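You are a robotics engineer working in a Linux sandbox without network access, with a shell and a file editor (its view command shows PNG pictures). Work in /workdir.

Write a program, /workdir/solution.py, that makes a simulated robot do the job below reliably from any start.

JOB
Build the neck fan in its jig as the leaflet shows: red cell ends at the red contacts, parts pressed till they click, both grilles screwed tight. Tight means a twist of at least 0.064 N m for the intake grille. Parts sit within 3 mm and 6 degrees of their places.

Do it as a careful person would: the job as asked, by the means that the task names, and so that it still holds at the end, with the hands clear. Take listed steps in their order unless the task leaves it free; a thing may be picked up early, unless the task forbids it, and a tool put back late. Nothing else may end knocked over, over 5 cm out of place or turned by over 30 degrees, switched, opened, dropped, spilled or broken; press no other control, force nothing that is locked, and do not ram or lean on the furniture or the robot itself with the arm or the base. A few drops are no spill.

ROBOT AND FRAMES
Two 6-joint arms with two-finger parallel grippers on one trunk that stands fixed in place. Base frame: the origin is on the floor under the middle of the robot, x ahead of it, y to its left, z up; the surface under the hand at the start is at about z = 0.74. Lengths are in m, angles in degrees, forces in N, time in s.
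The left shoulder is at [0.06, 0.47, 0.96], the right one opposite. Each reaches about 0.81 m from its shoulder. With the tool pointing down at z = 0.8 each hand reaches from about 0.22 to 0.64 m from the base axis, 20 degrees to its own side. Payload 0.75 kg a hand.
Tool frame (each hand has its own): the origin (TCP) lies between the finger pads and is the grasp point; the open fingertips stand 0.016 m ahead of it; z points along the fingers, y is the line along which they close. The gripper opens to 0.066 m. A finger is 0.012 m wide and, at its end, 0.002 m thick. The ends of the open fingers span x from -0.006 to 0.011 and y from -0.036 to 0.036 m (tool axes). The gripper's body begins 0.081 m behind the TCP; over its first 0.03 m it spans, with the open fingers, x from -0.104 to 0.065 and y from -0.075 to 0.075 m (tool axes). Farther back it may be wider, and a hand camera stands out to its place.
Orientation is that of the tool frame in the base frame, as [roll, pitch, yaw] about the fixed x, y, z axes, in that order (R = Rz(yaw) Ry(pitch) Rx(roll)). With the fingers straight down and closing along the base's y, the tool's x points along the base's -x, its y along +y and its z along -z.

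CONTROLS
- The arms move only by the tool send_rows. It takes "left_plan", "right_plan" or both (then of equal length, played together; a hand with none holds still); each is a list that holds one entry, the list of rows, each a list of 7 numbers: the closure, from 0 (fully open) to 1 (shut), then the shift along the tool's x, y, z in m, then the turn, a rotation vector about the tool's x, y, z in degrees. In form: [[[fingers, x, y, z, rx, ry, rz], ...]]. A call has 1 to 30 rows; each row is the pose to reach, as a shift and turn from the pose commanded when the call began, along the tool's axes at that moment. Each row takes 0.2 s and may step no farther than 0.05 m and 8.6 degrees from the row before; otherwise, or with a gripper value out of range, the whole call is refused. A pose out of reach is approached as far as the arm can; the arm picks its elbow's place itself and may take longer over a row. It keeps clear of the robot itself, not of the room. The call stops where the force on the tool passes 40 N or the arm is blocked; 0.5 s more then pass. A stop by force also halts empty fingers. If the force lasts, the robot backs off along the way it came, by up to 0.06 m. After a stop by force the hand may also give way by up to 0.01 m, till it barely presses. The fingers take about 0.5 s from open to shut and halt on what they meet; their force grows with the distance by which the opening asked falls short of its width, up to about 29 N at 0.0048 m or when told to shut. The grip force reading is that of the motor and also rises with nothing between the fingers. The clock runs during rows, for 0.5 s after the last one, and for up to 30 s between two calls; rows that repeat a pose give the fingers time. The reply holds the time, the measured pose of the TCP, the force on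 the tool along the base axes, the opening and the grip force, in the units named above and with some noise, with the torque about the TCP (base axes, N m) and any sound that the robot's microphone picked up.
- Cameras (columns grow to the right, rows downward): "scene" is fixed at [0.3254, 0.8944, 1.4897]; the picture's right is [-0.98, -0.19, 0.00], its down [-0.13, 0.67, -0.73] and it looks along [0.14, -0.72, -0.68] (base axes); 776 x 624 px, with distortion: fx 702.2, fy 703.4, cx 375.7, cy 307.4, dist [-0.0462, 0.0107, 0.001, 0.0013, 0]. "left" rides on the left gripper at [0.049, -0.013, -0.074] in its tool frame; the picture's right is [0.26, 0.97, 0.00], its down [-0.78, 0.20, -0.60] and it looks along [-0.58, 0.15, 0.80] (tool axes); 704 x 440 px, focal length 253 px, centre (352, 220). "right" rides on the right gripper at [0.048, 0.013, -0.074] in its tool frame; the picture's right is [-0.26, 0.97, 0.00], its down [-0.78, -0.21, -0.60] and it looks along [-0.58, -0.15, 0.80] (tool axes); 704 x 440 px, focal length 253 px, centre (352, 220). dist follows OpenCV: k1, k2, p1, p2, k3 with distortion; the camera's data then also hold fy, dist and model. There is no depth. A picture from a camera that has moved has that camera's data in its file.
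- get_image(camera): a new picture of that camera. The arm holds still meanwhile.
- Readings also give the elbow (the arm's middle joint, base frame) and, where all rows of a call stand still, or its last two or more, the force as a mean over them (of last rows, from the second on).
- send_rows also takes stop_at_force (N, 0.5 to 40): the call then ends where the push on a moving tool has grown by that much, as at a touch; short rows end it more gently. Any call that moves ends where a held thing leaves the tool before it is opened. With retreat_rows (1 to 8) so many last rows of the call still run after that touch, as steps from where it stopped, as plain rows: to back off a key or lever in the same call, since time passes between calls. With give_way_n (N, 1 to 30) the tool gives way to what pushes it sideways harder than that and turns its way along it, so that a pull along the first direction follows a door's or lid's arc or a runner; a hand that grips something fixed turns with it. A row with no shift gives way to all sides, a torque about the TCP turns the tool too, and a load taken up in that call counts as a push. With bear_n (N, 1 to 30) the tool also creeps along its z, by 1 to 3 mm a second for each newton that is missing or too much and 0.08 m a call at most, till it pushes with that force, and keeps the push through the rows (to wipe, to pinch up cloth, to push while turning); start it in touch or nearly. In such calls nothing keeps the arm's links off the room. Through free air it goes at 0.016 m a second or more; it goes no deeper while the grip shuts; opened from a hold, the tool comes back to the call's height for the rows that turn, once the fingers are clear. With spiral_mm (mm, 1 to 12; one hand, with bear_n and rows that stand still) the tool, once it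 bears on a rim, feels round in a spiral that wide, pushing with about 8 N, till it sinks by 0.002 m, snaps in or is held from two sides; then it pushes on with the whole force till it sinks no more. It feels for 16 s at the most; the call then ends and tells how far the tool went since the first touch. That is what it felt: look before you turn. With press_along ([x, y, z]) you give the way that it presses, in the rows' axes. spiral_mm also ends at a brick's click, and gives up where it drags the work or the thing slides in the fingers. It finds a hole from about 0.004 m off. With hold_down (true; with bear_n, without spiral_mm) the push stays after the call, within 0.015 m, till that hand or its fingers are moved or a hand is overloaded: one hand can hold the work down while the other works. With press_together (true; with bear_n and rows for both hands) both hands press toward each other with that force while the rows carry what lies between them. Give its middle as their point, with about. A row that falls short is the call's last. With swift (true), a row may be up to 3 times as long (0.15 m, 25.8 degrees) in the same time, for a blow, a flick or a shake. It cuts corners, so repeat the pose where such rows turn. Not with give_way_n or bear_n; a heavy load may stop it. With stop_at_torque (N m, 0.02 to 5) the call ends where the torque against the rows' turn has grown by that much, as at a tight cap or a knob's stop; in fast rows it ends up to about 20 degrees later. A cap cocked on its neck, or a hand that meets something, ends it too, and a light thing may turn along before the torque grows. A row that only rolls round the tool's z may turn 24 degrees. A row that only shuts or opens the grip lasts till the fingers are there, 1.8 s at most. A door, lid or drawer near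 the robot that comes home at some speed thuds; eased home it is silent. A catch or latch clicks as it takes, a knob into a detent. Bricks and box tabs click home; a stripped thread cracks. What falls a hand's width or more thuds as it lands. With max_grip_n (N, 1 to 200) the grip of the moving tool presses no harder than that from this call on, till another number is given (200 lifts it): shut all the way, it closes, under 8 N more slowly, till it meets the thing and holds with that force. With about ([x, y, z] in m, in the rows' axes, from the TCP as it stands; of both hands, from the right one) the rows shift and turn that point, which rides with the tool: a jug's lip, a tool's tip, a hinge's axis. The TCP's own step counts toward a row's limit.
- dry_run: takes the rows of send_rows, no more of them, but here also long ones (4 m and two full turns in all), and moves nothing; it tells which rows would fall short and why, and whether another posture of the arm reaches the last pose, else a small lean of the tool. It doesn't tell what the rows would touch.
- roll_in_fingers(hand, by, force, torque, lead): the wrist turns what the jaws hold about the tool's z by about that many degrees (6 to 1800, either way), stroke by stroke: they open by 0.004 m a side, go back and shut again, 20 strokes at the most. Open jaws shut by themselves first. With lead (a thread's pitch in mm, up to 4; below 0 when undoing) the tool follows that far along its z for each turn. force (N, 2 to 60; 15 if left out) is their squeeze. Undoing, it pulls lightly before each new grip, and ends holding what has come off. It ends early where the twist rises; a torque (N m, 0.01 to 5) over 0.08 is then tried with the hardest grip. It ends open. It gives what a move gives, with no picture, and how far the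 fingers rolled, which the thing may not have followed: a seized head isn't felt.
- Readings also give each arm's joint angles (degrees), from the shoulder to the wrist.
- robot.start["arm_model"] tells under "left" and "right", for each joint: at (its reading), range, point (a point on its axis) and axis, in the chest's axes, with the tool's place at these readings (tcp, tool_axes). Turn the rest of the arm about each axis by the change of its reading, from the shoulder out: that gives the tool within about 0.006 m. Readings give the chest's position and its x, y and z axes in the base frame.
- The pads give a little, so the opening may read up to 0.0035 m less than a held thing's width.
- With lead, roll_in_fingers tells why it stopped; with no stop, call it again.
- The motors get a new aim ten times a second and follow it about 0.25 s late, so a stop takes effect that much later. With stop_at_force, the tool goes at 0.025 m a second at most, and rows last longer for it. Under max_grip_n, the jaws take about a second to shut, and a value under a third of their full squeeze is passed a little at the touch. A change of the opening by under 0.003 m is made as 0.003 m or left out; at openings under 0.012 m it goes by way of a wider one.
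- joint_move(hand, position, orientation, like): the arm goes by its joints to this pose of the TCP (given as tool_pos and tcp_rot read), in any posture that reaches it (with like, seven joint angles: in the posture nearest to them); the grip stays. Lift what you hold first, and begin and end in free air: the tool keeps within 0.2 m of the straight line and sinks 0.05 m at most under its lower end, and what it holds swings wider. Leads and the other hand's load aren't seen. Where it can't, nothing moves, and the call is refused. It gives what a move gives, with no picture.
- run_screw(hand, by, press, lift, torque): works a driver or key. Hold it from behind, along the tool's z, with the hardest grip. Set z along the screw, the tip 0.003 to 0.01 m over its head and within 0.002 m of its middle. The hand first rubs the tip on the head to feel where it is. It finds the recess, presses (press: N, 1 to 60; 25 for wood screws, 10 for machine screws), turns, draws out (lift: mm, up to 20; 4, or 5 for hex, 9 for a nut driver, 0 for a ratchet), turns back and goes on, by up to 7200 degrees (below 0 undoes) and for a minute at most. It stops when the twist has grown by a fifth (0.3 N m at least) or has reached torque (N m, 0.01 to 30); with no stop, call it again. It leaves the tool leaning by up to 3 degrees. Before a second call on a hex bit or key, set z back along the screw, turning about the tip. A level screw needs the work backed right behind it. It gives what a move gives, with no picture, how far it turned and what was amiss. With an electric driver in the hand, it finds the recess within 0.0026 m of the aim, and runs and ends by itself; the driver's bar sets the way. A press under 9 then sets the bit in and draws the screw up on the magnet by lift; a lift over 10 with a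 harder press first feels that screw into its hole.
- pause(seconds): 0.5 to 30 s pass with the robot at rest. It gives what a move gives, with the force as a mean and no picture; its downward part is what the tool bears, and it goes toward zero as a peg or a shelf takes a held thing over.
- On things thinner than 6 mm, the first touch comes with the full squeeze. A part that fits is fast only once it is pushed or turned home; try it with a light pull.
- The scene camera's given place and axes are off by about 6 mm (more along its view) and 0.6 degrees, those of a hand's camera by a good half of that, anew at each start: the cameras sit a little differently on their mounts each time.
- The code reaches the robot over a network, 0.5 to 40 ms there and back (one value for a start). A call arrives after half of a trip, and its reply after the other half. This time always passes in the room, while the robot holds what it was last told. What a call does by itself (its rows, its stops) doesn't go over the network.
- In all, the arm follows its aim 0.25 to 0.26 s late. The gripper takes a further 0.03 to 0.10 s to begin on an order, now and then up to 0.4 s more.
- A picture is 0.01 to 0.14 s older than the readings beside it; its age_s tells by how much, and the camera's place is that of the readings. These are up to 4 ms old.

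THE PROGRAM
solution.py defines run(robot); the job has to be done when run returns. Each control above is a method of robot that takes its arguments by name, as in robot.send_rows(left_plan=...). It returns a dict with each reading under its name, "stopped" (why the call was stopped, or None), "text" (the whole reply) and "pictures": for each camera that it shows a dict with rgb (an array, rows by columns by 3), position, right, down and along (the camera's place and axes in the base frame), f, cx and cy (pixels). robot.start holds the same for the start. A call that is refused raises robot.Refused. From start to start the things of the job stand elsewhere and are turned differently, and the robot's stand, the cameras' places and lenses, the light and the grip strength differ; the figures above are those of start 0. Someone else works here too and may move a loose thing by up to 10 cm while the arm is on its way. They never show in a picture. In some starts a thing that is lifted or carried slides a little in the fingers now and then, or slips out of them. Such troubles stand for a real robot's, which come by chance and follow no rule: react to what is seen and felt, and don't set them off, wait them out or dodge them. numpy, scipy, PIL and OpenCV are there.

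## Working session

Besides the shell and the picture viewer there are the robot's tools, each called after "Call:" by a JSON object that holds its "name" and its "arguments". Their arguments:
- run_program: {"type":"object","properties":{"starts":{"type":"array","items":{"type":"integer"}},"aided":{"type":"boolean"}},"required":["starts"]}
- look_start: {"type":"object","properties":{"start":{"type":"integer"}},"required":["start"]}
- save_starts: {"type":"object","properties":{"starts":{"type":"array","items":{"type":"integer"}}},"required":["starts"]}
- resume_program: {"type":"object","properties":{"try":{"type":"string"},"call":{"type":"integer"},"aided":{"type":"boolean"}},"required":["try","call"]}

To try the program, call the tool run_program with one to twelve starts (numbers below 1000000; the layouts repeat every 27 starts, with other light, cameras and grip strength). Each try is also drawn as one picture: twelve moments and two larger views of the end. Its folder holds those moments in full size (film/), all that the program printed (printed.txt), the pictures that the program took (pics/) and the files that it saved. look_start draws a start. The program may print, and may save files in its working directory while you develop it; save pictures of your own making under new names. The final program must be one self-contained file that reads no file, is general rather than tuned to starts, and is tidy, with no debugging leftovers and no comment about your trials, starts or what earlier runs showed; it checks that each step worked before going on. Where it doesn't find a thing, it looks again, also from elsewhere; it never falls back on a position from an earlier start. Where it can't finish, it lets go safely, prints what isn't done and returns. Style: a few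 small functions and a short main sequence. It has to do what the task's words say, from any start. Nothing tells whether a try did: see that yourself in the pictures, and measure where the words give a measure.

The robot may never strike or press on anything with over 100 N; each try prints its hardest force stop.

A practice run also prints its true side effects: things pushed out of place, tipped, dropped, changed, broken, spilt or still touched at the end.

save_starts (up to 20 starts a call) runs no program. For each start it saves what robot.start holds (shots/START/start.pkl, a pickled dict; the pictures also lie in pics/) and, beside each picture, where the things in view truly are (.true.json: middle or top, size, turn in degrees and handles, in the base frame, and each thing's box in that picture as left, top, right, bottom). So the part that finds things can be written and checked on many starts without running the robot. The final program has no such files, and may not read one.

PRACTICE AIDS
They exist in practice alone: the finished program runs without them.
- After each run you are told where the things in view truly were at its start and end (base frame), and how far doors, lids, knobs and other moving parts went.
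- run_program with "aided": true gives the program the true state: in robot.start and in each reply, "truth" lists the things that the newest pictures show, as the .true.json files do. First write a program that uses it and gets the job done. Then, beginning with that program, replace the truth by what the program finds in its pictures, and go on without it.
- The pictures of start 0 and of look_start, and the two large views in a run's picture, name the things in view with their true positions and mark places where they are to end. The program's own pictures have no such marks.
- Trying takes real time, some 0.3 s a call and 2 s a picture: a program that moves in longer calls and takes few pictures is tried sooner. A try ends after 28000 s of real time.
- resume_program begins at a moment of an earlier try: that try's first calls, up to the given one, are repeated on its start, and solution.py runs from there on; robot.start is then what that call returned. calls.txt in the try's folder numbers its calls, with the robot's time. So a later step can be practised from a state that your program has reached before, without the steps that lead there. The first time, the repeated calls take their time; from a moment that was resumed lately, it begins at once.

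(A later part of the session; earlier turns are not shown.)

View /workdir/runs/039_start1/pics/000_left.png

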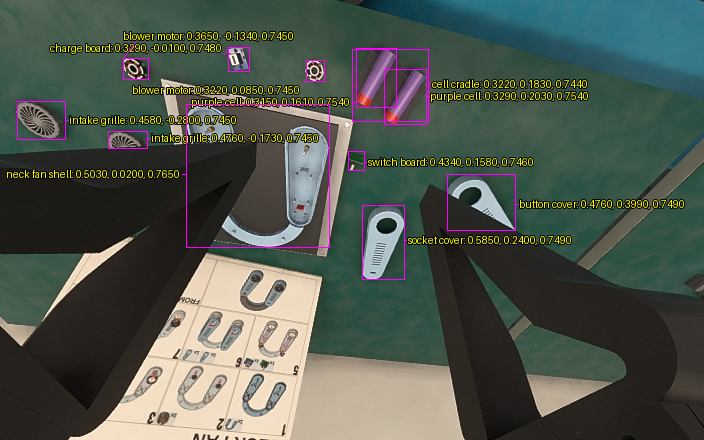

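Call:
{"name": "run_program", "arguments": {"starts": [30,31,32,33,34,35,36,38], "aided": true}}

```text
start 30: the program ran to its end; ended at 569 s after 412 calls; force stops 0; side effects: none; picture: runs/040_start30/film.png
truly, at the start (base frame, m): blower motor middle [0.435, -0.263, 0.745], turned 158.0 degrees; white impeller middle [0.391, -0.175, 0.749], turned -76.0 degrees; purple cell middle [0.374, 0.242, 0.754], turned -89.0 degrees; charge board middle [0.33, -0.105, 0.748], turned -72.0 degrees; socket cover middle [0.571, 0.208, 0.749], turned -93.0 degrees; intake grille middle [0.52, -0.198, 0.745], turned -75.0 degrees; blower motor middle [0.347, -0.231, 0.745], turned -94.0 degrees; white impeller middle [0.458, -0.325, 0.749], turned 17.0 degrees; purple cell middle [0.375, 0.198, 0.754], turned -89.0 degrees; switch board middle [0.372, 0.075, 0.746], turned 128.0 degrees; button cover middle [0.591, 0.342, 0.749], turned -107.0 degrees; intake grille middle [0.555, -0.338, 0.745], turned -82.0 degrees; orange button middle [0.359, 0.117, 0.745], turned -9.0 degrees; neck pad middle [0.655, -0.255, 0.747], turned -100.0 degrees; cell cradle middle [0.375, 0.221, 0.744], turned -89.0 degrees; neck fan shell middle [0.553, 0.02, 0.765], turned -90.0 degrees
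truly, at the end (base frame, m): white impeller middle [0.471, 0.086, 0.762], turned -48.0 degrees; purple cell middle [0.539, 0.085, 0.761], turned -91.0 degrees; charge board middle [0.33, -0.105, 0.748], turned -72.0 degrees; socket cover middle [0.571, 0.208, 0.749], turned -93.0 degrees; intake grille middle [0.52, -0.198, 0.745], turned -75.0 degrees; white impeller middle [0.47, -0.046, 0.762], turned 41.0 degrees; purple cell middle [0.375, 0.196, 0.754], turned -89.0 degrees; switch board middle [0.372, 0.075, 0.746], turned 128.0 degrees; button cover middle [0.591, 0.342, 0.749], turned -107.0 degrees; intake grille middle [0.555, -0.338, 0.745], turned -82.0 degrees; orange button middle [0.359, 0.117, 0.745], turned -9.0 degrees; neck pad middle [0.655, -0.255, 0.747], turned -100.0 degrees; cell cradle middle [0.375, 0.219, 0.744], turned -89.0 degrees
.06  0.33 -0.13  0.13 -0.01] [0.15 0.13 0.38]
    snap 20
   lower 27 1.9/12.7/-0 1.8/10.8/0 1.3/7.5/0 1.0/3.6/0 1.7/-1.0/-0 drag 1.2
  load 0.55 [ 0.49 -0.24  0.1   0.23 -1.29 -0.47] wide 0.43 [  4.05   1.04  -2.05   2.64 -15.79  -2.29] 41.9
  shell 0.79 [-0.76 -0.45 -0.09 -0.12  0.07  0.04] [0.13 0.11 0.32]
    snap 21
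   lower 21.5 1.3/4.9/-0 0.9/1.6/-0 1.7/1.5/-0 0.7/1.0/-0 0.7/1.0/-0 0.8/-0.4/-0 0.5/-0.4/-1 drag 1.2
   lower -5 3.2/23.3/7 drag 1.2
  touch [ 2.05  2.48 18.34] [2.1 0.9 8.5]
  spiral [ 2.51  1.24 -0.13] [-4.  -3.7  1.1]
    [ 354 heard: snap ]
  press 0.6/-0.2/5/3 0.2/-0.1/2/2 0.3/-0.1/1/6 0.4/-0.2/5/10 0.3/-0.2/3/10 0.5/-0.3/6/14 0.6/-0.3/2/15 0.6/-0.4/2/16 0.7/-1.0/8/18 True
CK 04 359
== cell left FINAL [67.9 66. ] from [-96.49 220.2   14.61] lean 7.98 14.39 width 18.2 t 413.8
  sight 0.78 0.87 [-0.53  1.47 -0.08 -0.04  0.16 -0.14]
    snap 22
   lower 19.94 0.8/9.3/-0 0.8/6.3/-0 0.5/3.4/-0 1.0/0.9/0 0.8/0.4/-0 drag 1.5
  sight 0.68 0.83 [-0.1  -0.19 -0.46  0.01 -0.45 -0.22]
    snap 23
   lower 0.5 0.9/9.7/0 0.8/6.9/0 1.7/2.6/0 2.6/-0.2/1 0.8/-0.6/-1 drag 1.6
  closed 17.0 18.2 33.2
  load 0.31 [-0.93 -0.34 -0.19  0.06  1.84  2.66] wide 0.38 [ 1.34 -1.32 -0.19 -0.9  -3.96  0.91] 17.0
  shell 0.62 [-0.62 -0.15 -0.41  0.48 -0.01 -0.03] [0.13 0.08 0.25]
    snap 24
   lower 19 1.3/13.6/-0 0.9/11.2/0 0.7/8.8/0 1.9/4.2/-1 1.9/-1.0/0 drag 1.2
  load 0.44 [-0.1  -1.78 -0.96 -0.48  1.49 -0.39] wide 0.38 [ 0.73 -1.4   0.11 -0.49 -5.86  1.99] 17.0
  shell 0.6 [-0.86 -0.66 -0.12  0.25  0.15  0.06] [0.09 0.06 0.18]
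    snap 25
   lower 13.5 2.5/5.6/0 0.4/1.7/-1 1.1/2.0/0 1.0/1.6/-0 1.4/0.4/0 1.3/0.4/-0 2.1/-1.8/0 0.2/-1.4/1 drag 0.6
   lower -5 2.8/13.1/3 2.0/12.5/3 1.4/11.6/7 drag 0.6
  touch [-0.71 -1.23  6.59] [-5.6  5.3  7.7]
    [ 405 heard: snap ]
  spiral [-0.31 -0.3   2.14] [-4.5  4.   1.2]
  press True
CK 05 409
cell: no hand can take it to its place
CK 05 409
cell: no hand can take it to its place
CK 05 409
cell: no hand can take it to its place
CK 05 409
cell: no hand can take it to its place
CK 05 409
cell: no hand can take it to its place
CK 05 409
cell: no hand can take it to its place
CK 05 409
cell: no hand can take it to its place
CK 05 409
cell: no hand can take it to its place
CK 05 409
cell: no hand can take it to its place
CK 05 409
cell: no hand can take it to its place
Stopped: the cell could not be fitted.
Not done: cell, switch board, charge board, socket cover, button cover, grille, grille, pad, button
wall 1163 cpu 139

start 31: the program ran to its end; ended at 957 s after 678 calls; force stops 0; side effects: none; picture: runs/040_start31/film.png
truly, at the start (base frame, m): white impeller middle [0.353, -0.212, 0.749], turned -95.0 degrees; purple cell middle [0.318, 0.221, 0.754], turned -69.0 degrees; charge board middle [0.581, -0.158, 0.748], turned -122.0 degrees; socket cover middle [0.552, 0.237, 0.749], turned -123.0 degrees; intake grille middle [0.471, -0.131, 0.745], turned 163.0 degrees; blower motor middle [0.323, -0.016, 0.745], turned -90.0 degrees; white impeller middle [0.452, -0.208, 0.749], turned -148.0 degrees; purple cell middle [0.334, 0.18, 0.754], turned -69.0 degrees; switch board middle [0.27, -0.097, 0.746], turned -160.0 degrees; button cover middle [0.607, 0.375, 0.749], turned 92.0 degrees; intake grille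 middle [0.473, -0.319, 0.745], turned -124.0 degrees; orange button middle [0.298, 0.108, 0.745], turned -117.0 degrees; neck pad middle [0.671, -0.257, 0.747], turned 112.0 degrees; neck fan shell middle [0.503, 0.02, 0.765], turned -90.0 degrees; cell cradle middle [0.326, 0.201, 0.744], turned -69.0 degrees
truly, at the end (base frame, m): white impeller middle [0.42, -0.046, 0.762], turned -98.0 degrees; purple cell middle [0.489, 0.086, 0.761], turned -90.0 degrees; charge board middle [0.581, -0.158, 0.748], turned -122.0 degrees; socket cover middle [0.552, 0.237, 0.749], turned -123.0 degrees; intake grille middle [0.471, -0.131, 0.745], turned 163.0 degrees; white impeller middle [0.421, 0.086, 0.762], turned -118.0 degrees; purple cell middle [0.488, -0.045, 0.76], turned -90.0 degrees; switch board middle [0.549, -0.371, 0.753], turned 4.0 degrees; button cover middle [0.607, 0.375, 0.749], turned 92.0 degrees; intake grille middle [0.473, -0.319, 0.745], turned -124.0 degrees; orange button middle [0.298, 0.108, 0.745], turned -117.0 degrees; neck pad middle [0.671, -0.257, 0.747], turned 112.0 degrees; cell cradle middle [0.325, 0.202, 0.744], turned -68.0 degrees
  snap 32
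   lower 16.12 2.1/11.5/1 1.3/9.2/-0 0.8/6.1/0 1.4/2.7/-1 0.8/-0.9/1 drag 2.2
  sight 0.71 0.85 [ 0.42 -0.57  0.62 -0.22  0.03 -0.02]
    snap 33
   lower 0.5 0.9/13.9/-2 0.4/12.2/-0 1.5/9.6/-1 2.5/8.6/-1 0.4/5.4/0 0.2/1.8/-0 0.9/0.8/-0 drag 1.7
  closed 21.8 23 33.0
  load 0.67 [-0.19  0.33 -0.5  -0.5   0.28 -1.03] wide 0.67 [-0.09  0.37 -0.69 -0.5   0.47 -1.01] 21.8
   lower -8 2.9/7.9/0 0.6/7.6/3 1.4/7.4/7 drag 2.0
  down [ 126.27 -400.37    4.91   34.29  -14.68  131.35] [-7.  -2.   9.2]
CK 06 560
== switch board right FINAL [118.8 -66. ] from [ 126.27 -400.37    0.  ] lean 16.0 16.0 width 4.1 t 778.6
  sight 0.77 0.68 [ 2.07  7.22 -1.65  0.12 -0.39  2.87]
    snap 34
   lower 18.28 3.6/11.7/0 2.0/9.0/0 0.3/5.3/0 1.9/2.1/-0 1.7/0.6/-0 drag 1.9
  sight 0.71 0.59 [-0.51 -0.49 -0.06  0.08 -0.04  0.84]
    snap 35
   lower 0.5 3.2/12.5/-1 1.2/9.8/0 0.7/6.7/0 0.8/3.8/0 1.5/-0.3/-0 1.1/-0.5/-2 1.2/-1.1/-1 1.0/-1.4/0 1.5/-2.8/-1 0.4/-2.7/-1 drag 2.2
  closed 10.9 4.1 33.3
switch board: the fingers did not get it
CK 06 583
== switch board right FINAL [118.8 -66. ] from [ 127.83 -393.64   -1.71] lean 16.44 16.0 width 4.1 t 815.1
  sight 0.38 0.6 [ 3.41  2.46  1.16 -0.19  0.03  7.37]
    snap 36
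switch board: it is not where it was
CK 06 590
  relocate [(np.float64(0.12), array([ 117.14, -393.36,    9.99]))]
  relocate []
switch board: it was not found
CK 06 634
  relocate [(np.float64(0.11), array([ 117.11, -393.32,    9.91]))]
  relocate [(np.float64(0.17), array([  45.62, -366.15,   10.06]))]
found switch board [ 278.35 -106.37    9.7   103.66] [np.float64(0.21)]
found charge board [ 162.68 -177.33    0.38  -33.02] [np.float64(0.46)]
found socket cover [ 85.01 247.91  -0.84 -32.7 ] [np.float64(0.59)]
found button cover [ 239.62  358.52   -0.29 -177.5 ] [np.float64(0.7)]
found grille [  51.86 -152.48   -0.6     0.  ] [np.float64(0.4)]
found grille [  55.8  -342.57   -0.35   -0.  ] [np.float64(0.52)]
found pad [ 238.54 -282.86    0.01 -158.42] [np.float64(0.8)]
found button [-123.44   90.37   -0.05   -0.  ] [np.float64(0.66)]
switch board: no hand can take it to its place
CK 06 676
switch board: no hand can take it to its place
CK 06 676
switch board: no hand can take it to its place
CK 06 676
switch board: no hand can take it to its place
CK 06 676
switch board: no hand can take it to its place
Stopped: the switch board could not be fitted.
Not done: switch board, charge board, socket cover, button cover, grille, grille, pad, button
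wall 1514 cpu 228

start 32: the program ran to its end; ended at 1673 s after 1291 calls; force stops 2, the hardest at 40 N; side effects: none; picture: runs/040_start32/film.png
truly, at the start (base frame, m): blower motor middle [0.544, -0.154, 0.745], turned -128.0 degrees; white impeller middle [0.314, 0.132, 0.749], turned -90.0 degrees; purple cell middle [0.383, 0.449, 0.754], turned -102.0 degrees; charge board middle [0.374, 0.345, 0.748], turned -30.0 degrees; socket cover middle [0.537, 0.35, 0.749], turned -90.0 degrees; intake grille middle [0.573, -0.005, 0.745], turned -119.0 degrees; blower motor middle [0.343, 0.077, 0.745], turned 8.0 degrees; white impeller middle [0.328, -0.024, 0.749], turned 166.0 degrees; purple cell middle [0.374, 0.406, 0.754], turned -102.0 degrees; switch board middle [0.347, 0.541, 0.746], turned 169.0 degrees; button cover middle [0.532, 0.578, 0.749], turned 21.0 degrees; intake grille middle [0.402, -0.033, 0.745], turned -73.0 degrees; orange button middle [0.263, -0.031, 0.745], turned 91.0 degrees; neck pad middle [0.645, -0.139, 0.747], turned -81.0 degrees; neck fan shell middle [0.504, 0.17, 0.765], turned -90.0 degrees; cell cradle middle [0.379, 0.429, 0.744], turned -102.0 degrees
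truly, at the end (base frame, m): white impeller middle [0.419, 0.236, 0.762], turned -63.0 degrees; socket cover middle [0.474, 0.236, 0.767], turned -90.0 degrees; intake grille middle [0.296, -0.13, 0.745], turned 76.0 degrees; white impeller middle [0.419, 0.104, 0.762], turned -151.0 degrees; button cover middle [0.474, 0.104, 0.767], turned -90.0 degrees; intake grille middle [0.338, -0.039, 0.745], turned -133.0 degrees; orange button middle [0.263, -0.031, 0.745], turned 91.0 degrees; neck pad middle [0.645, -0.139, 0.747], turned -81.0 degrees; cell cradle middle [0.378, 0.427, 0.744], turned -102.0 degrees; neck fan shell middle [0.503, 0.17, 0.765], turned -90.0 degrees
.7/4.1/3 0.8/4.1/2 0.8/4.0/2 0.7/3.7/2 0.8/3.7/2 0.8/3.7/2 0.8/3.7/2 0.8/3.6/2 0.8/3.6/1 0.9/3.5/3 1.0/3.5/2 1.0/3.4/1 1.0/3.4/2 1.0/3.4/3 1.0/3.3/1 1.0/3.3/2 1.2/3.3/2 1.2/3.2/2 1.2/3.2/1 1.2/3.2/2 1.2/3.2/2 1.2/3.2/2 drag 1.7
  sight 0.77 0.7 [-0.3   0.18 -0.34 -0.09  0.04  0.  ]
    snap 62
   lower 0.5 1.3/13.9/2 1.4/13.9/1 1.4/13.8/2 1.4/13.8/2 1.4/13.8/1 1.4/13.8/2 1.4/13.7/1 1.4/13.7/2 1.5/13.7/2 1.6/13.7/1 1.6/13.6/2 1.6/13.6/0 1.6/13.6/1 1.7/13.6/1 1.7/13.5/2 1.7/13.5/2 1.7/13.5/1 1.7/13.5/1 1.9/13.4/2 1.9/13.4/2 1.9/13.4/2 1.9/13.4/1 1.9/13.4/2 1.9/13.3/3 2.0/13.3/2 2.0/13.3/1 2.0/13.2/2 1.9/13.2/1 2.0/13.2/2 2.0/13.2/2 drag 1.7
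grille: the fingers met something on the way down
CK 10 1163
== grille left FINAL [ 0. 66.] from [-124.54 -300.34   -0.87] lean 23.94 24.0 width 47.2 t 1537.8
  sight 0.83 0.75 [-0.08  0.17  0.1   0.11  0.03 -0.  ]
    snap 63
   lower 11.06 0.7/12.1/0 0.8/9.7/0 0.6/7.3/0 0.7/7.1/1 0.4/6.9/0 0.2/6.7/1 0.1/6.4/-1 0.5/6.1/1 0.4/6.0/0 0.4/5.9/3 0.4/5.8/2 0.4/5.8/3 0.3/5.8/2 0.3/5.7/2 0.3/5.7/3 0.3/5.7/2 0.2/5.7/2 0.1/5.6/2 0.1/5.6/3 0.1/5.6/2 0.1/5.6/2 0.1/5.6/2 0.1/5.6/2 0.1/5.6/2 0.1/5.6/2 0.2/5.6/2 0.2/5.5/2 0.2/5.5/3 0.2/5.5/3 0.2/5.5/3 drag 1.3
  sight 0.75 0.7 [ 0.32 -0.05  0.73  0.04  0.03 -0.  ]
    snap 64
   lower 0.5 0.3/15.3/2 0.3/15.3/2 0.4/15.3/1 0.4/15.3/3 0.4/15.3/2 0.4/15.2/2 0.4/15.2/2 0.4/15.2/2 0.4/15.2/3 0.4/15.2/2 0.4/15.2/2 0.4/15.2/2 0.4/15.1/3 0.4/15.1/2 0.5/15.1/2 0.5/15.1/3 0.5/15.1/2 0.5/15.1/2 0.5/15.1/4 0.5/15.1/2 0.5/15.1/2 0.5/15.1/2 0.5/15.0/3 0.5/15.0/3 0.5/15.0/2 0.5/15.0/3 0.5/15.0/2 0.5/15.0/2 0.5/15.0/2 0.5/15.0/2 drag 1.3
grille: the fingers met something on the way down
CK 10 1236
== grille left FINAL [ 0. 66.] from [-124.29 -300.21   -0.04] lean 23.78 24.0 width 47.2 t 1614.9
  sight 0.82 0.74 [ 0.1  -0.14 -0.73  0.01  0.01 -0.  ]
    snap 65
   lower 11.09 1.6/11.1/0 1.1/9.4/0 1.2/7.6/0 1.4/4.3/1 4.2/-1.6/-1 1.7/-2.5/-0 drag 2.0
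  sight 0.73 0.71 [-0.15 -0.01  0.47  0.06  0.06  0.  ]
    snap 66
   lower 0.5 1.8/7.4/-1 1.8/7.3/-1 1.8/7.2/-0 1.9/7.0/-1 1.9/6.9/-1 1.9/6.8/-2 1.9/6.7/-1 1.9/6.6/0 1.9/6.5/-2 1.9/6.4/0 1.9/6.3/-0 1.9/6.2/-1 1.9/6.1/-1 2.0/6.0/-1 2.0/5.9/-1 1.8/5.7/-1 1.9/5.6/-1 1.9/5.5/-1 1.9/5.5/-1 1.9/5.4/-1 1.9/5.3/-1 1.9/5.2/-1 1.8/5.2/-0 2.0/5.1/-2 2.0/5.0/-1 2.0/5.0/-1 2.0/4.9/-1 2.0/4.8/-1 2.0/4.8/-1 2.0/4.7/-1 drag 2.0
grille: the fingers met something on the way down
Stopped: the grille could not be fitted.
Not done: grille, grille, pad, button
wall 1783 cpu 147

start 33: the program ran to its end; ended at 787 s after 557 calls; force stops 0; side effects: none; picture: runs/040_start33/film.png
truly, at the start (base frame, m): blower motor middle [0.652, -0.114, 0.745], turned 89.0 degrees; white impeller middle [0.319, 0.13, 0.749], turned -60.0 degrees; purple cell middle [0.307, 0.339, 0.754], turned -68.0 degrees; charge board middle [0.321, -0.117, 0.748], turned -92.0 degrees; socket cover middle [0.497, 0.31, 0.749], turned -82.0 degrees; intake grille middle [0.54, -0.07, 0.745], turned 5.0 degrees; blower motor middle [0.286, 0.065, 0.745], turned -135.0 degrees; white impeller middle [0.385, -0.235, 0.749], turned -112.0 degrees; purple cell middle [0.323, 0.298, 0.754], turned -68.0 degrees; switch board middle [0.342, -0.007, 0.746], turned -148.0 degrees; button cover middle [0.522, 0.48, 0.749], turned 12.0 degrees; intake grille middle [0.485, -0.15, 0.745], turned -97.0 degrees; orange button middle [0.312, -0.153, 0.745], turned -94.0 degrees; neck pad middle [0.641, -0.204, 0.747], turned 19.0 degrees; neck fan shell middle [0.504, 0.12, 0.765], turned -90.0 degrees; cell cradle middle [0.314, 0.319, 0.744], turned -68.0 degrees
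truly, at the end (base frame, m): white impeller middle [0.42, 0.185, 0.762], turned -59.0 degrees; purple cell middle [0.488, 0.185, 0.761], turned -90.0 degrees; charge board middle [0.321, -0.117, 0.748], turned -92.0 degrees; socket cover middle [0.497, 0.31, 0.749], turned -82.0 degrees; intake grille middle [0.54, -0.07, 0.745], turned 5.0 degrees; white impeller middle [0.42, 0.053, 0.762], turned -38.0 degrees; purple cell middle [0.488, 0.053, 0.761], turned -90.0 degrees; switch board middle [0.308, 0.021, 0.753], turned -98.0 degrees; button cover middle [0.522, 0.48, 0.749], turned 12.0 degrees; intake grille middle [0.485, -0.15, 0.745], turned -97.0 degrees; orange button middle [0.312, -0.153, 0.745], turned -94.0 degrees; neck pad middle [0.641, -0.204, 0.747], turned 19.0 degrees; cell cradle middle [0.314, 0.319, 0.744], turned -68.0 degrees; neck fan shell middle [0.503, 0.119, 0.765], turned -90.0 degrees
ht 0.77 0.78 [-1.18 -1.9   0.08  0.23 -0.11  0.05]
    snap 27
   lower 0.5 1.7/12.9/-0 1.0/9.7/0 1.0/6.9/-0 0.9/2.8/0 1.6/0.5/-0 1.8/-0.7/0 1.8/-0.8/-0 0.9/-1.8/-1 drag 1.6
  closed 22.0 23 33.4
  load 0.77 [-1.58 -1.17 -0.88  0.17 -0.15  1.2 ] wide 0.77 [-1.5  -1.17 -1.03  0.22 -0.19  1.17] 22.0
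   lower -8 2.5/7.8/0 1.9/4.7/0 0.9/4.4/5 drag 1.3
  down [ -17.15 -208.9     6.45  -41.92 -101.6   -30.43] [-5.8 -7.2  6.5]
CK 06 432
== switch board right to [-125. -150.] from [ -17.15 -208.9     6.45] lean 43.9 34.0 width 23 t 605.0
  sight 0.74 0.73 [ 3.75 -0.57  0.88  0.34  0.2   0.83]
    snap 28
   lower 16.14 1.7/10.1/-0 1.0/5.7/-0 1.8/2.4/-0 1.2/1.9/1 1.1/1.3/0 0.9/1.1/-0 0.4/0.0/-0 drag 2.0
  sight 0.8 0.83 [-0.61  0.07  0.31  0.13  0.19  0.12]
    snap 29
   lower 0.5 1.6/9.7/-0 1.7/6.7/0 2.3/3.2/1 1.5/2.3/1 1.7/1.6/0 1.5/1.5/-1 0.7/0.5/1 drag 1.6
  closed 22.0 23 33.0
  load 0.81 [-0.49 -0.69 -0.87 -0.31  0.14 -0.15] wide 0.81 [-0.44 -0.68 -1.02 -0.27  0.14 -0.13] 22.0
   lower -8 0.9/9.9/0 1.2/7.3/0 2.0/6.9/3 2.5/7.1/4 2.6/7.0/6 drag 2.0
  down [-123.38 -147.96    4.55  -11.16  -27.99  -44.39] [-1.  -1.7  8.1]
CK 06 477
== switch board left FINAL [118.8 -66. ] from [-123.38 -147.96    0.  ] lean 16.0 16.0 width 4.1 t 552.7
  sight 0.8 0.79 [-4.01  5.39 -2.8  -0.53  0.07 -9.88]
    snap 30
   lower 18.28 1.6/9.4/-0 2.2/5.2/-0 1.5/1.2/-0 0.8/-0.1/-1 drag 1.5
  sight 0.79 0.73 [ 0.79 -0.72  1.3  -0.3   0.15  0.05]
    snap 31
   lower 0.5 1.8/10.8/1 2.1/8.4/-1 0.4/5.6/0 0.8/1.9/-0 1.4/-0.5/1 1.1/-0.2/-1 1.2/-0.5/-1 0.4/-0.3/0 drag 1.9
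  closed 0.0 4.1 25.4
switch board: the fingers did not get it
CK 06 498
== switch board left FINAL [118.8 -66. ] from [-126.61 -143.31   -1.51] lean 16.85 16.0 width 4.1 t 709.5
  sight 0.04 0.01 [ 2.14  0.97  0.05  0.01 -0.04 -2.66]
    snap 32
switch board: it is not where it was
CK 06 505
  relocate []
  relocate [(np.float64(0.06), array([-109.99,  -99.83,   -0.1 ]))]
found switch board [140.25 114.86   9.67 -84.79] [np.float64(0.22)]
switch board: no hand can take it to its place
CK 06 554
switch board: no hand can take it to its place
CK 06 554
switch board: no hand can take it to its place
CK 06 554
switch board: no hand can take it to its place
CK 06 554
switch board: no hand can take it to its place
CK 06 554
switch board: no hand can take it to its place
Stopped: the switch board could not be fitted.
Not done: switch board, charge board, socket cover, button cover, grille, grille, pad, button
wall 1373 cpu 170

start 34: the program ran to its end; ended at 723 s after 491 calls; force stops 0; side effects: none; picture: runs/040_start34/film.png
truly, at the start (base frame, m): blower motor middle [0.357, -0.122, 0.745], turned -72.0 degrees; white impeller middle [0.489, -0.197, 0.749], turned -146.0 degrees; purple cell middle [0.259, 0.338, 0.754], turned -80.0 degrees; charge board middle [0.27, 0.174, 0.748], turned -86.0 degrees; socket cover middle [0.514, 0.402, 0.749], turned -67.0 degrees; intake grille middle [0.469, -0.013, 0.745], turned -34.0 degrees; blower motor middle [0.262, 0.06, 0.745], turned 33.0 degrees; white impeller middle [0.343, -0.174, 0.749], turned 0.0 degrees; purple cell middle [0.266, 0.294, 0.754], turned -80.0 degrees; switch board middle [0.249, 0.218, 0.746], turned 84.0 degrees; button cover middle [0.399, 0.577, 0.749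], turned -101.0 degrees; intake grille middle [0.278, -0.056, 0.745], turned -114.0 degrees; orange button middle [0.365, -0.038, 0.745], turned -56.0 degrees; neck pad middle [0.494, -0.108, 0.747], turned 1.0 degrees; neck fan shell middle [0.453, 0.17, 0.765], turned -90.0 degrees; cell cradle middle [0.262, 0.317, 0.744], turned -80.0 degrees
truly, at the end (base frame, m): blower motor middle [0.369, 0.105, 0.757], turned -122.0 degrees; white impeller middle [0.489, -0.197, 0.749], turned -146.0 degrees; purple cell middle [0.259, 0.338, 0.754], turned -80.0 degrees; charge board middle [0.27, 0.174, 0.748], turned -86.0 degrees; socket cover middle [0.514, 0.402, 0.749], turned -67.0 degrees; intake grille middle [0.469, -0.013, 0.745], turned -34.0 degrees; blower motor middle [0.37, 0.236, 0.756], turned 76.0 degrees; white impeller middle [0.343, -0.174, 0.749], turned 0.0 degrees; purple cell middle [0.266, 0.294, 0.754], turned -80.0 degrees; switch board middle [0.249, 0.218, 0.746], turned 84.0 degrees; button cover middle [0.399, 0.577, 0.749], turned -101.0 degrees; intake grille middle [0.278, -0.056, 0.745], turned -114.0 degrees; orange button middle [0.365, -0.038, 0.745], turned -56.0 degrees; neck pad middle [0.494, -0.108, 0.747], turned 1.0 degrees; cell cradle middle [0.262, 0.317, 0.744], turned -80.0 degrees; neck fan shell middle [0.454, 0.17, 0.765], turned -90.0 degrees
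0.  ] [np.float64(0.67)]
found cell [-108.24  167.92    8.59   10.14] [np.float64(0.48)]
found cell [-103.4   127.32   14.19    9.69] [np.float64(0.53)]
found switch board [-132.64   52.08    9.64  104.16] [np.float64(0.61)]
found charge board [-100.9     1.83   -0.03    4.85] [np.float64(0.45)]
found socket cover [ 94.67 213.85  -0.23  22.93] [np.float64(0.71)]
found button cover [-21.34 417.28  -0.4  -11.25] [np.float64(0.74)]
found grille [  95.6  -184.78   -0.57   -0.  ] [np.float64(0.51)]
found pad [ 122.01 -261.36    0.     90.82] [np.float64(0.78)]
found button [  -6.36 -208.79    0.02   -0.  ] [np.float64(0.71)]
motor: it was not found
CK 01 408
  relocate []
  relocate []
found impeller [ -30.1  -344.82   -0.27    0.  ] [np.float64(0.67)]
found impeller [ 117.81 -366.48   -0.09   -0.  ] [np.float64(0.68)]
found cell [-106.66  167.75    8.84   10.11] [np.float64(0.47)]
found cell [-99.15 124.32   8.94   9.8 ] [np.float64(0.41)]
found switch board [-117.22 -253.98   10.23  -96.64] [np.float64(0.2)]
found charge board [-100.98    3.18   -0.09    4.31] [np.float64(0.39)]
found button cover [-20.03 417.91  -1.12 -11.29] [np.float64(0.85)]
found grille [  95.38 -184.5    -0.83   -0.  ] [np.float64(0.51)]
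found grille [ -95.7  -227.27   -1.06    0.  ] [np.float64(0.39)]
found pad [ 116.8  -263.08   -0.04   91.32] [np.float64(0.67)]
found button [  -7.98 -210.2    -0.23    0.  ] [np.float64(0.68)]
motor: it was not found
CK 01 458
  relocate []
  relocate []
found impeller [ -28.04 -343.04   -0.92   -0.  ] [np.float64(0.68)]
found impeller [ 116.58 -366.95   -0.27    0.  ] [np.float64(0.71)]
found cell [-109.97  170.4    14.53    9.87] [np.float64(0.59)]
found cell [-102.17  127.15   13.89    9.99] [np.float64(0.58)]
found switch board [-131.25   52.6     9.61  103.75] [np.float64(0.56)]
found charge board [-98.49   7.74   0.2    5.2 ] [np.float64(0.54)]
found socket cover [ 96.95 212.9   -1.07  23.08] [np.float64(0.67)]
found button cover [-21.25 418.74  -0.53 -11.13] [np.float64(0.81)]
found grille [  97.68 -182.35   -1.37    0.  ] [np.float64(0.38)]
found grille [ -92.24 -225.6    -1.49    0.  ] [np.float64(0.47)]
found pad [ 122.26 -260.37    0.     91.01] [np.float64(0.79)]
found button [  -5.97 -207.95   -0.14    0.  ] [np.float64(0.73)]
motor: it was not found
Stopped: the motor could not be fitted.
Not done: motor, impeller, impeller, cell, cell, switch board, charge board, socket cover, button cover, grille, grille, pad, button
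wall 1549 cpu 558

start 35: the program ran to its end; ended at 1901 s after 1309 calls; force stops 0; side effects: none; picture: runs/040_start35/film.png
truly, at the start (base frame, m): blower motor middle [0.227, -0.139, 0.745], turned 140.0 degrees; white impeller middle [0.331, -0.133, 0.749], turned 38.0 degrees; purple cell middle [0.221, 0.35, 0.754], turned -87.0 degrees; charge board middle [0.228, -0.033, 0.748], turned 35.0 degrees; socket cover middle [0.478, 0.298, 0.749], turned -96.0 degrees; intake grille middle [0.385, -0.059, 0.745], turned -79.0 degrees; blower motor middle [0.574, -0.148, 0.745], turned 134.0 degrees; white impeller middle [0.218, 0.118, 0.749], turned -92.0 degrees; purple cell middle [0.223, 0.306, 0.754], turned -87.0 degrees; switch board middle [0.258, 0.438, 0.746], turned 35.0 degrees; button cover middle [0.494, 0.389, 0.749], turned -88.0 degrees; intake grille middle [0.446, -0.241, 0.745], turned 81.0 degrees; orange button middle [0.228, -0.205, 0.745], turned -178.0 degrees; neck pad middle [0.483, -0.115, 0.747], turned -90.0 degrees; neck fan shell middle [0.403, 0.12, 0.765], turned -90.0 degrees; cell cradle middle [0.222, 0.33, 0.744], turned -87.0 degrees
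truly, at the end (base frame, m): white impeller middle [0.319, 0.054, 0.762], turned 54.0 degrees; charge board middle [0.439, 0.185, 0.764], turned 90.0 degrees; socket cover middle [0.375, 0.186, 0.767], turned -91.0 degrees; intake grille middle [0.32, 0.186, 0.781], turned 84.0 degrees; white impeller middle [0.32, 0.186, 0.762], turned 15.0 degrees; button cover middle [0.374, 0.054, 0.767], turned -91.0 degrees; intake grille middle [0.319, 0.054, 0.781], turned 110.0 degrees; neck pad middle [0.488, 0.118, 0.77], turned -90.0 degrees; cell cradle middle [0.222, 0.33, 0.744], turned -87.0 degrees; neck fan shell middle [0.403, 0.119, 0.765], turned -90.0 degrees
2/6.3/-0 0.9/3.9/1 1.2/1.2/-0 0.8/-0.1/-0 drag 1.8
  closed 9.0 14.2 32.3
button: the fingers did not get it
CK 13 1196
== button right FINAL [118.8 -66. ] from [-100.79 -346.11    0.33] lean 24.04 24.0 width 14.2 t 1741.8
  sight 0.55 0.84 [ 0.05 -0.92 -0.04 -0.05 -0.07 -0.  ]
    snap 70
   lower 11.98 1.0/10.4/-0 0.7/7.1/1 1.6/4.3/0 0.7/0.9/-0 1.3/0.6/-1 drag 2.0
  sight 0.43 0.8 [ 0.45  0.21 -0.17 -0.02 -0.11  0.  ]
    snap 71
   lower 0.5 0.2/11.4/-0 1.4/9.0/0 0.5/5.8/0 0.8/3.7/-1 0.6/0.8/0 drag 2.2
  closed 9.0 14.2 32.6
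button: the fingers did not get it
CK 13 1217
== button right FINAL [118.8 -66. ] from [-100.28 -346.83    0.12] lean 23.9 24.0 width 14.2 t 1772.9
  sight 0.57 0.83 [-0.68  0.9   0.66  0.07 -0.07 -0.  ]
    snap 72
   lower 12.01 1.7/10.2/-1 1.1/7.3/0 0.7/4.1/0 1.3/1.5/1 0.9/-0.0/1 drag 1.5
  sight 0.5 0.78 [ 0.5   0.3   0.17  0.2  -0.2  -0.  ]
    snap 73
   lower 0.5 1.6/10.2/0 1.4/8.0/0 1.9/5.6/0 2.0/2.8/0 0.8/1.1/1 0.6/-0.5/0 drag 1.7
  closed 8.8 14.2 32.7
button: the fingers did not get it
CK 13 1239
== button right FINAL [118.8 -66. ] from [-100.46 -345.64    0.95] lean 23.55 24.0 width 14.2 t 1805.3
  sight 0.53 0.79 [-2.15 -2.04 -0.23 -0.1  -0.04 -0.  ]
    snap 74
   lower 12.05 0.3/10.6/-1 0.8/7.1/-0 1.6/3.8/0 1.3/1.2/0 0.3/0.0/-0 drag 1.7
  sight 0.38 0.77 [ 0.82  0.07 -2.33 -0.21  0.15  0.  ]
    snap 75
   lower 0.5 1.2/13.8/-0 1.0/11.0/0 1.0/8.8/0 0.8/5.2/-1 1.4/2.3/-1 0.4/0.6/-1 drag 1.5
  closed 8.8 14.2 32.7
button: the fingers did not get it
CK 13 1261
== button right FINAL [118.8 -66. ] from [-101.79 -347.61   -1.61] lean 23.74 24.0 width 14.2 t 1837.0
  sight 0.5 0.84 [-0.78  1.76  0.    0.09 -0.08 -0.  ]
    snap 76
   lower 12.03 3.9/8.9/0 1.0/6.4/0 1.4/2.4/0 2.1/0.6/-0 drag 2.0
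  sight 0.49 0.81 [-0.23 -0.16  0.66  0.02 -0.05  0.  ]
    snap 77
   lower 0.5 2.3/11.3/-0 2.7/9.9/0 0.7/6.0/0 1.8/2.5/0 1.3/1.1/-0 0.8/0.3/0 drag 2.3
  closed 9.0 14.2 33.0
button: the fingers did not get it
CK 13 1282
== button right FINAL [118.8 -66. ] from [-102.8  -346.01   -0.95] lean 23.61 24.0 width 14.2 t 1868.2
  sight 0.5 0.78 [-2.39 -1.21 -0.03 -0.11 -0.04 -0.  ]
    snap 78
   lower 12.04 1.1/9.1/0 1.2/6.2/-0 1.1/3.6/0 1.6/0.1/-1 drag 2.0
  sight 0.47 0.8 [ 0.5  -0.27 -1.84 -0.16  0.09 -0.  ]
    snap 79
   lower 0.5 0.6/13.2/0 0.9/10.9/0 1.4/8.2/0 0.3/5.3/0 1.4/1.8/-1 0.4/0.7/0 drag 1.8
  closed 8.8 14.2 33.2
button: the fingers did not get it
Stopped: the button could not be fitted.
Not done: button
wall 2008 cpu 176

start 36: the program crashed; ended at 712 s after 519 calls; force stops 6, the hardest at 41 N; side effects: neck switch is still touched; picture: runs/040_start36/film.png
truly, at the start (base frame, m): blower motor middle [0.37, 0.011, 0.745], turned -179.0 degrees; white impeller middle [0.482, -0.32, 0.749], turned 85.0 degrees; purple cell middle [0.435, 0.363, 0.754], turned -120.0 degrees; charge board middle [0.416, 0.265, 0.748], turned -115.0 degrees; socket cover middle [0.604, 0.26, 0.749], turned -94.0 degrees; intake grille middle [0.55, -0.132, 0.745], turned 172.0 degrees; blower motor middle [0.354, -0.2, 0.745], turned -49.0 degrees; white impeller middle [0.451, -0.126, 0.749], turned 27.0 degrees; purple cell middle [0.413, 0.325, 0.754], turned -120.0 degrees; switch board middle [0.367, -0.103, 0.746], turned -90.0 degrees; button cover middle [0.64, 0.368, 0.749], turned 93.0 degrees; intake grille middle [0.464, -0.216, 0.745], turned -70.0 degrees; orange button middle [0.589, -0.188, 0.745], turned -53.0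 degrees; neck pad middle [0.657, -0.21, 0.747], turned 83.0 degrees; neck fan shell middle [0.554, 0.07, 0.765], turned -90.0 degrees; cell cradle middle [0.425, 0.345, 0.744], turned -120.0 degrees
truly, at the end (base frame, m): white impeller middle [0.47, 0.003, 0.762], turned 71.0 degrees; purple cell middle [0.538, 0.135, 0.76], turned -90.0 degrees; charge board middle [0.416, 0.265, 0.748], turned -115.0 degrees; socket cover middle [0.604, 0.26, 0.749], turned -94.0 degrees; intake grille middle [0.55, -0.132, 0.745], turned 172.0 degrees; purple cell middle [0.538, 0.003, 0.761], turned -90.0 degrees; switch board middle [0.286, -0.031, 0.84], turned -94.0 degrees; button cover middle [0.64, 0.368, 0.749], turned 93.0 degrees; intake grille middle [0.461, -0.216, 0.745], turned -72.0 degrees; orange button middle [0.589, -0.188, 0.745], turned -53.0 degrees; neck pad middle [0.657, -0.21, 0.747], turned 83.0 degrees; cell cradle middle [0.423, 0.342, 0.744], turned -120.0 degrees; neck fan shell middle [0.554, 0.069, 0.765], turned -90.0 degrees
8 6.6/52.6/2 6.3/52.8/3 5.4/55.2/8 drag 1.4
switch board: the spot for it is taken
CK 06 504
REFUSED [46.4  38.03 63.92 48.07 99.64 63.36] [ 46.67  83.85  11.3   48.86 124.42  63.27] it found no way there; nothing moved
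  load 0.78 [ 0.11  0.16 -0.36 -0.38  0.61  0.49] wide 0.78 [ 0.2   0.19 -0.48 -0.44  0.75  0.54] 21.9
Traceback (most recent call last):
  File "solution.py", line 1329, in run
    if not BLOB: _run(robot)
                 ~~~~^^^^^^^
  File "solution.py", line 1264, in run
    install(bench, part)
    ~~~~~~~^^^^^^^^^^^^^
  File "solution.py", line 1242, in install
    advance(bench, part)
    ~~~~~~~^^^^^^^^^^^^^
  File "solution.py", line 1226, in advance
    free_hand(bench, arm)
    ~~~~~~~~~^^^^^^^^^^^^
  File "solution.py", line 1042, in free_hand
    set_down(bench, arm, spots[strain(arm, spots @ arm.grip, arm.opening + SLACK, relief).argmin()])
    ~~~~~~~~^^^^^^^^^^^^^^^^^^^^^^^^^^^^^^^^^^^^^^^^^^^^^^^^^^^^^^^^^^^^^^^^^^^^^^^^^^^^^^^^^^^^^^^^
  File "solution.py", line 1026, in set_down
    if lower(arm, target @ arm.grip, -8, 3) > 7:
       ~~~~~^^^^^^^^^^^^^^^^^^^^^^^^^^^^^^^
  File "solution.py", line 957, in lower
    arm.creep(T, np.clip(0.7 * above, 0, 3) if norm(aside) < tolerance + 0.35 * above else 0)
    ~~~~~~~~~^^^^^^^^^^^^^^^^^^^^^^^^^^^^^^^^^^^^^^^^^^^^^^^^^^^^^^^^^^^^^^^^^^^^^^^^^^^^^^^^
  File "solution.py", line 640, in creep
    self.change(np.linalg.solve(np.transpose(effects), [*0.7 * miss[:2], -drop, 0.5 * miss[3]]) @ steering)
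    ~~~~~~~~~~~^^^^^^^^^^^^^^^^^^^^^^^^^^^^^^^^^^^^^^^^^^^^^^^^^^^^^^^^^^^^^^^^^^^^^^^^^^^^^^^^^^^^^^^^^^^^
  File "solution.py", line 628, in change
    self.rows(np.linspace(0, move, count + 1)[1:])
    ~~~~~~~~~^^^^^^^^^^^^^^^^^^^^^^^^^^^^^^^^^^^^^
  File "solution.py", line 602, in rows
    self.read(self.robot.send_rows(**{self.side + '_plan': [plan]}, **options))
              ~~~~~~~~~~~~~~~~~~~~^^^^^^^^^^^^^^^^^^^^^^^^^^^^^^^^^^^^^^^^^^^^
  File "solution.py", line 1280, in g
    out = f(**kw); s.n += 1; s.last = out
Refused: row 1 steps farther than a row can; nothing moved

start 38: the program ran to its end; ended at 1873 s after 1302 calls; force stops 0; side effects: none; picture: runs/040_start38/film.png
truly, at the start (base frame, m): blower motor middle [0.451, -0.348, 0.745], turned 171.0 degrees; white impeller middle [0.528, -0.122, 0.749], turned -9.0 degrees; purple cell middle [0.419, 0.236, 0.754], turned -107.0 degrees; charge board middle [0.411, -0.147, 0.748], turned 67.0 degrees; socket cover middle [0.635, 0.26, 0.749], turned -95.0 degrees; intake grille middle [0.629, -0.131, 0.745], turned -177.0 degrees; blower motor middle [0.472, -0.29, 0.745], turned 114.0 degrees; white impeller middle [0.435, -0.091, 0.749], turned 12.0 degrees; purple cell middle [0.406, 0.194, 0.754], turned -107.0 degrees; switch board middle [0.558, -0.192, 0.746], turned -79.0 degrees; button cover middle [0.562, 0.421, 0.749], turned -49.0 degrees; intake grille middle [0.646, -0.244, 0.745], turned -1.0 degrees; orange button middle [0.462, -0.232, 0.745], turned -42.0 degrees; neck pad middle [0.747, -0.239, 0.747], turned 93.0 degrees; cell cradle middle [0.413, 0.216, 0.744], turned -107.0 degrees; neck fan shell middle [0.604, 0.07, 0.765], turned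 -90.0 degrees
truly, at the end (base frame, m): white impeller middle [0.519, 0.004, 0.762], turned -82.0 degrees; socket cover middle [0.575, 0.136, 0.767], turned -91.0 degrees; intake grille middle [0.521, 0.136, 0.781], turned -39.0 degrees; white impeller middle [0.521, 0.136, 0.762], turned 117.0 degrees; switch board middle [0.638, 0.003, 0.769], turned -91.0 degrees; button cover middle [0.574, 0.004, 0.767], turned -91.0 degrees; intake grille middle [0.519, 0.004, 0.781], turned -43.0 degrees; neck pad middle [0.747, -0.239, 0.747], turned 93.0 degrees; cell cradle middle [0.413, 0.216, 0.744], turned -107.0 degrees
 [ -1.   -68.52  43.99] 46.2 [-6.   4.   1.1] [ 0.   -0.42  0.07] 
  shell 0.73 [-1.17  0.07 -0.26 -0.22 -0.09 -0.33] [0.12 0.09 0.12]
   lower 1.5 2.3/12.2/0 0.9/10.2/0 0.9/5.6/-0 0.9/3.9/-0 1.7/2.7/1 0.5/-0.3/1 drag 1.2
  regrip [  1.47 -66.19  42.3 ] 46.0
  stroke 90 did -89.13 [ 37.9   60.77  46.29  30.24  55.33 -63.17] [ -1.32 -66.72  42.69] 46.2 [-2.   2.5  0.6] [ 0.04 -0.13  0.06] 
  shell 0.73 [-0.79  0.11 -0.6  -0.19 -0.1  -0.21] [0.12 0.09 0.12]
   lower 1.5 2.0/13.0/0 1.2/10.9/-0 1.4/9.0/0 2.4/2.2/0 0.5/0.2/-1 drag 1.6
  regrip [ -0.05 -65.57  43.36] 45.2
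  stroke 90 did -89.74 [ 37.82  61.43  44.51  29.45  57.14 -62.22] [ -0.88 -65.67  43.63] 45.4 [-6.9  5.9  1.1] [ 0.11 -0.1   0.04] 
  shell 0.76 [-0.84 -0.29 -0.51 -0.09 -0.02 -0.23] [0.12 0.09 0.12]
   lower 1.5 1.0/13.8/0 1.6/9.4/0 2.0/5.3/0 1.1/4.8/1 1.1/0.0/0 1.0/-0.7/-0 1.0/-1.4/-0 drag 1.3
  regrip [  0.94 -65.95  42.39] 45.4
  stroke 90 did -90.03 [ 37.96  61.36  45.04  29.92  56.19 -63.09] [ -1.17 -67.79  42.58] 45.2 [-5.8  3.5  0.5] [ 0.02 -0.41  0.09] 
  shell 0.75 [-0.97 -0.01 -0.78 -0.06 -0.04 -0.31] [0.12 0.09 0.12]
   lower 1.5 2.8/10.2/0 1.6/8.6/1 0.5/7.2/1 0.6/3.4/0 1.8/2.8/-0 0.7/0.9/-0 0.7/0.4/0 drag 1.25
  regrip [  0.61 -65.11  41.28] 45.4
  stroke 90 did -89.59 [ 37.97  61.1   45.83  30.07  55.45 -63.13] [ -1.21 -67.4   41.38] 45.4 [-6.2  6.   2.9] [ 0.14 -0.06  0.07] 
  shell 0.74 [-0.86  0.17 -0.44 -0.01  0.01 -0.32] [0.12 0.09 0.12]
   lower 1.5 1.7/13.2/0 1.0/10.5/0 0.4/7.7/0 0.9/4.8/-0 1.8/0.7/0 1.2/-0.7/-1 0.7/-1.0/-0 drag 1.8
  regrip [  0.64 -66.23  42.09] 45.4
  stroke 90 did -59.85 [ 42.48  53.41  60.96  15.92  35.78 -25.79] [  1.78 -67.62  43.14] 46.4 [ 5.3 -4.7  2.3] [-0.12  0.39 -0.12] stopped in row 10 (left hand): the torque grew by 
     twist [-0.07  0.09  0.15] -61.7 46.4
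     twist [-0.1  -0.01  0.16] -64.39 46.4
     twist [-0.12 -0.03  0.16] -66.73 46.4
     twist [-0.02 -0.11  0.73] -68.6 46.6
CK 12 1299
pad: no hand can take it to its place
CK 12 1299
pad: no hand can take it to its place
CK 12 1299
pad: no hand can take it to its place
CK 12 1299
pad: no hand can take it to its place
CK 12 1299
pad: no hand can take it to its place
CK 12 1299
pad: no hand can take it to its place
CK 12 1299
pad: no hand can take it to its place
CK 12 1299
pad: no hand can take it to its place
CK 12 1299
pad: no hand can take it to its place
CK 12 1299
pad: no hand can take it to its place
Stopped: the pad could not be fitted.
Not done: pad, button
wall 2032 cpu 187
```

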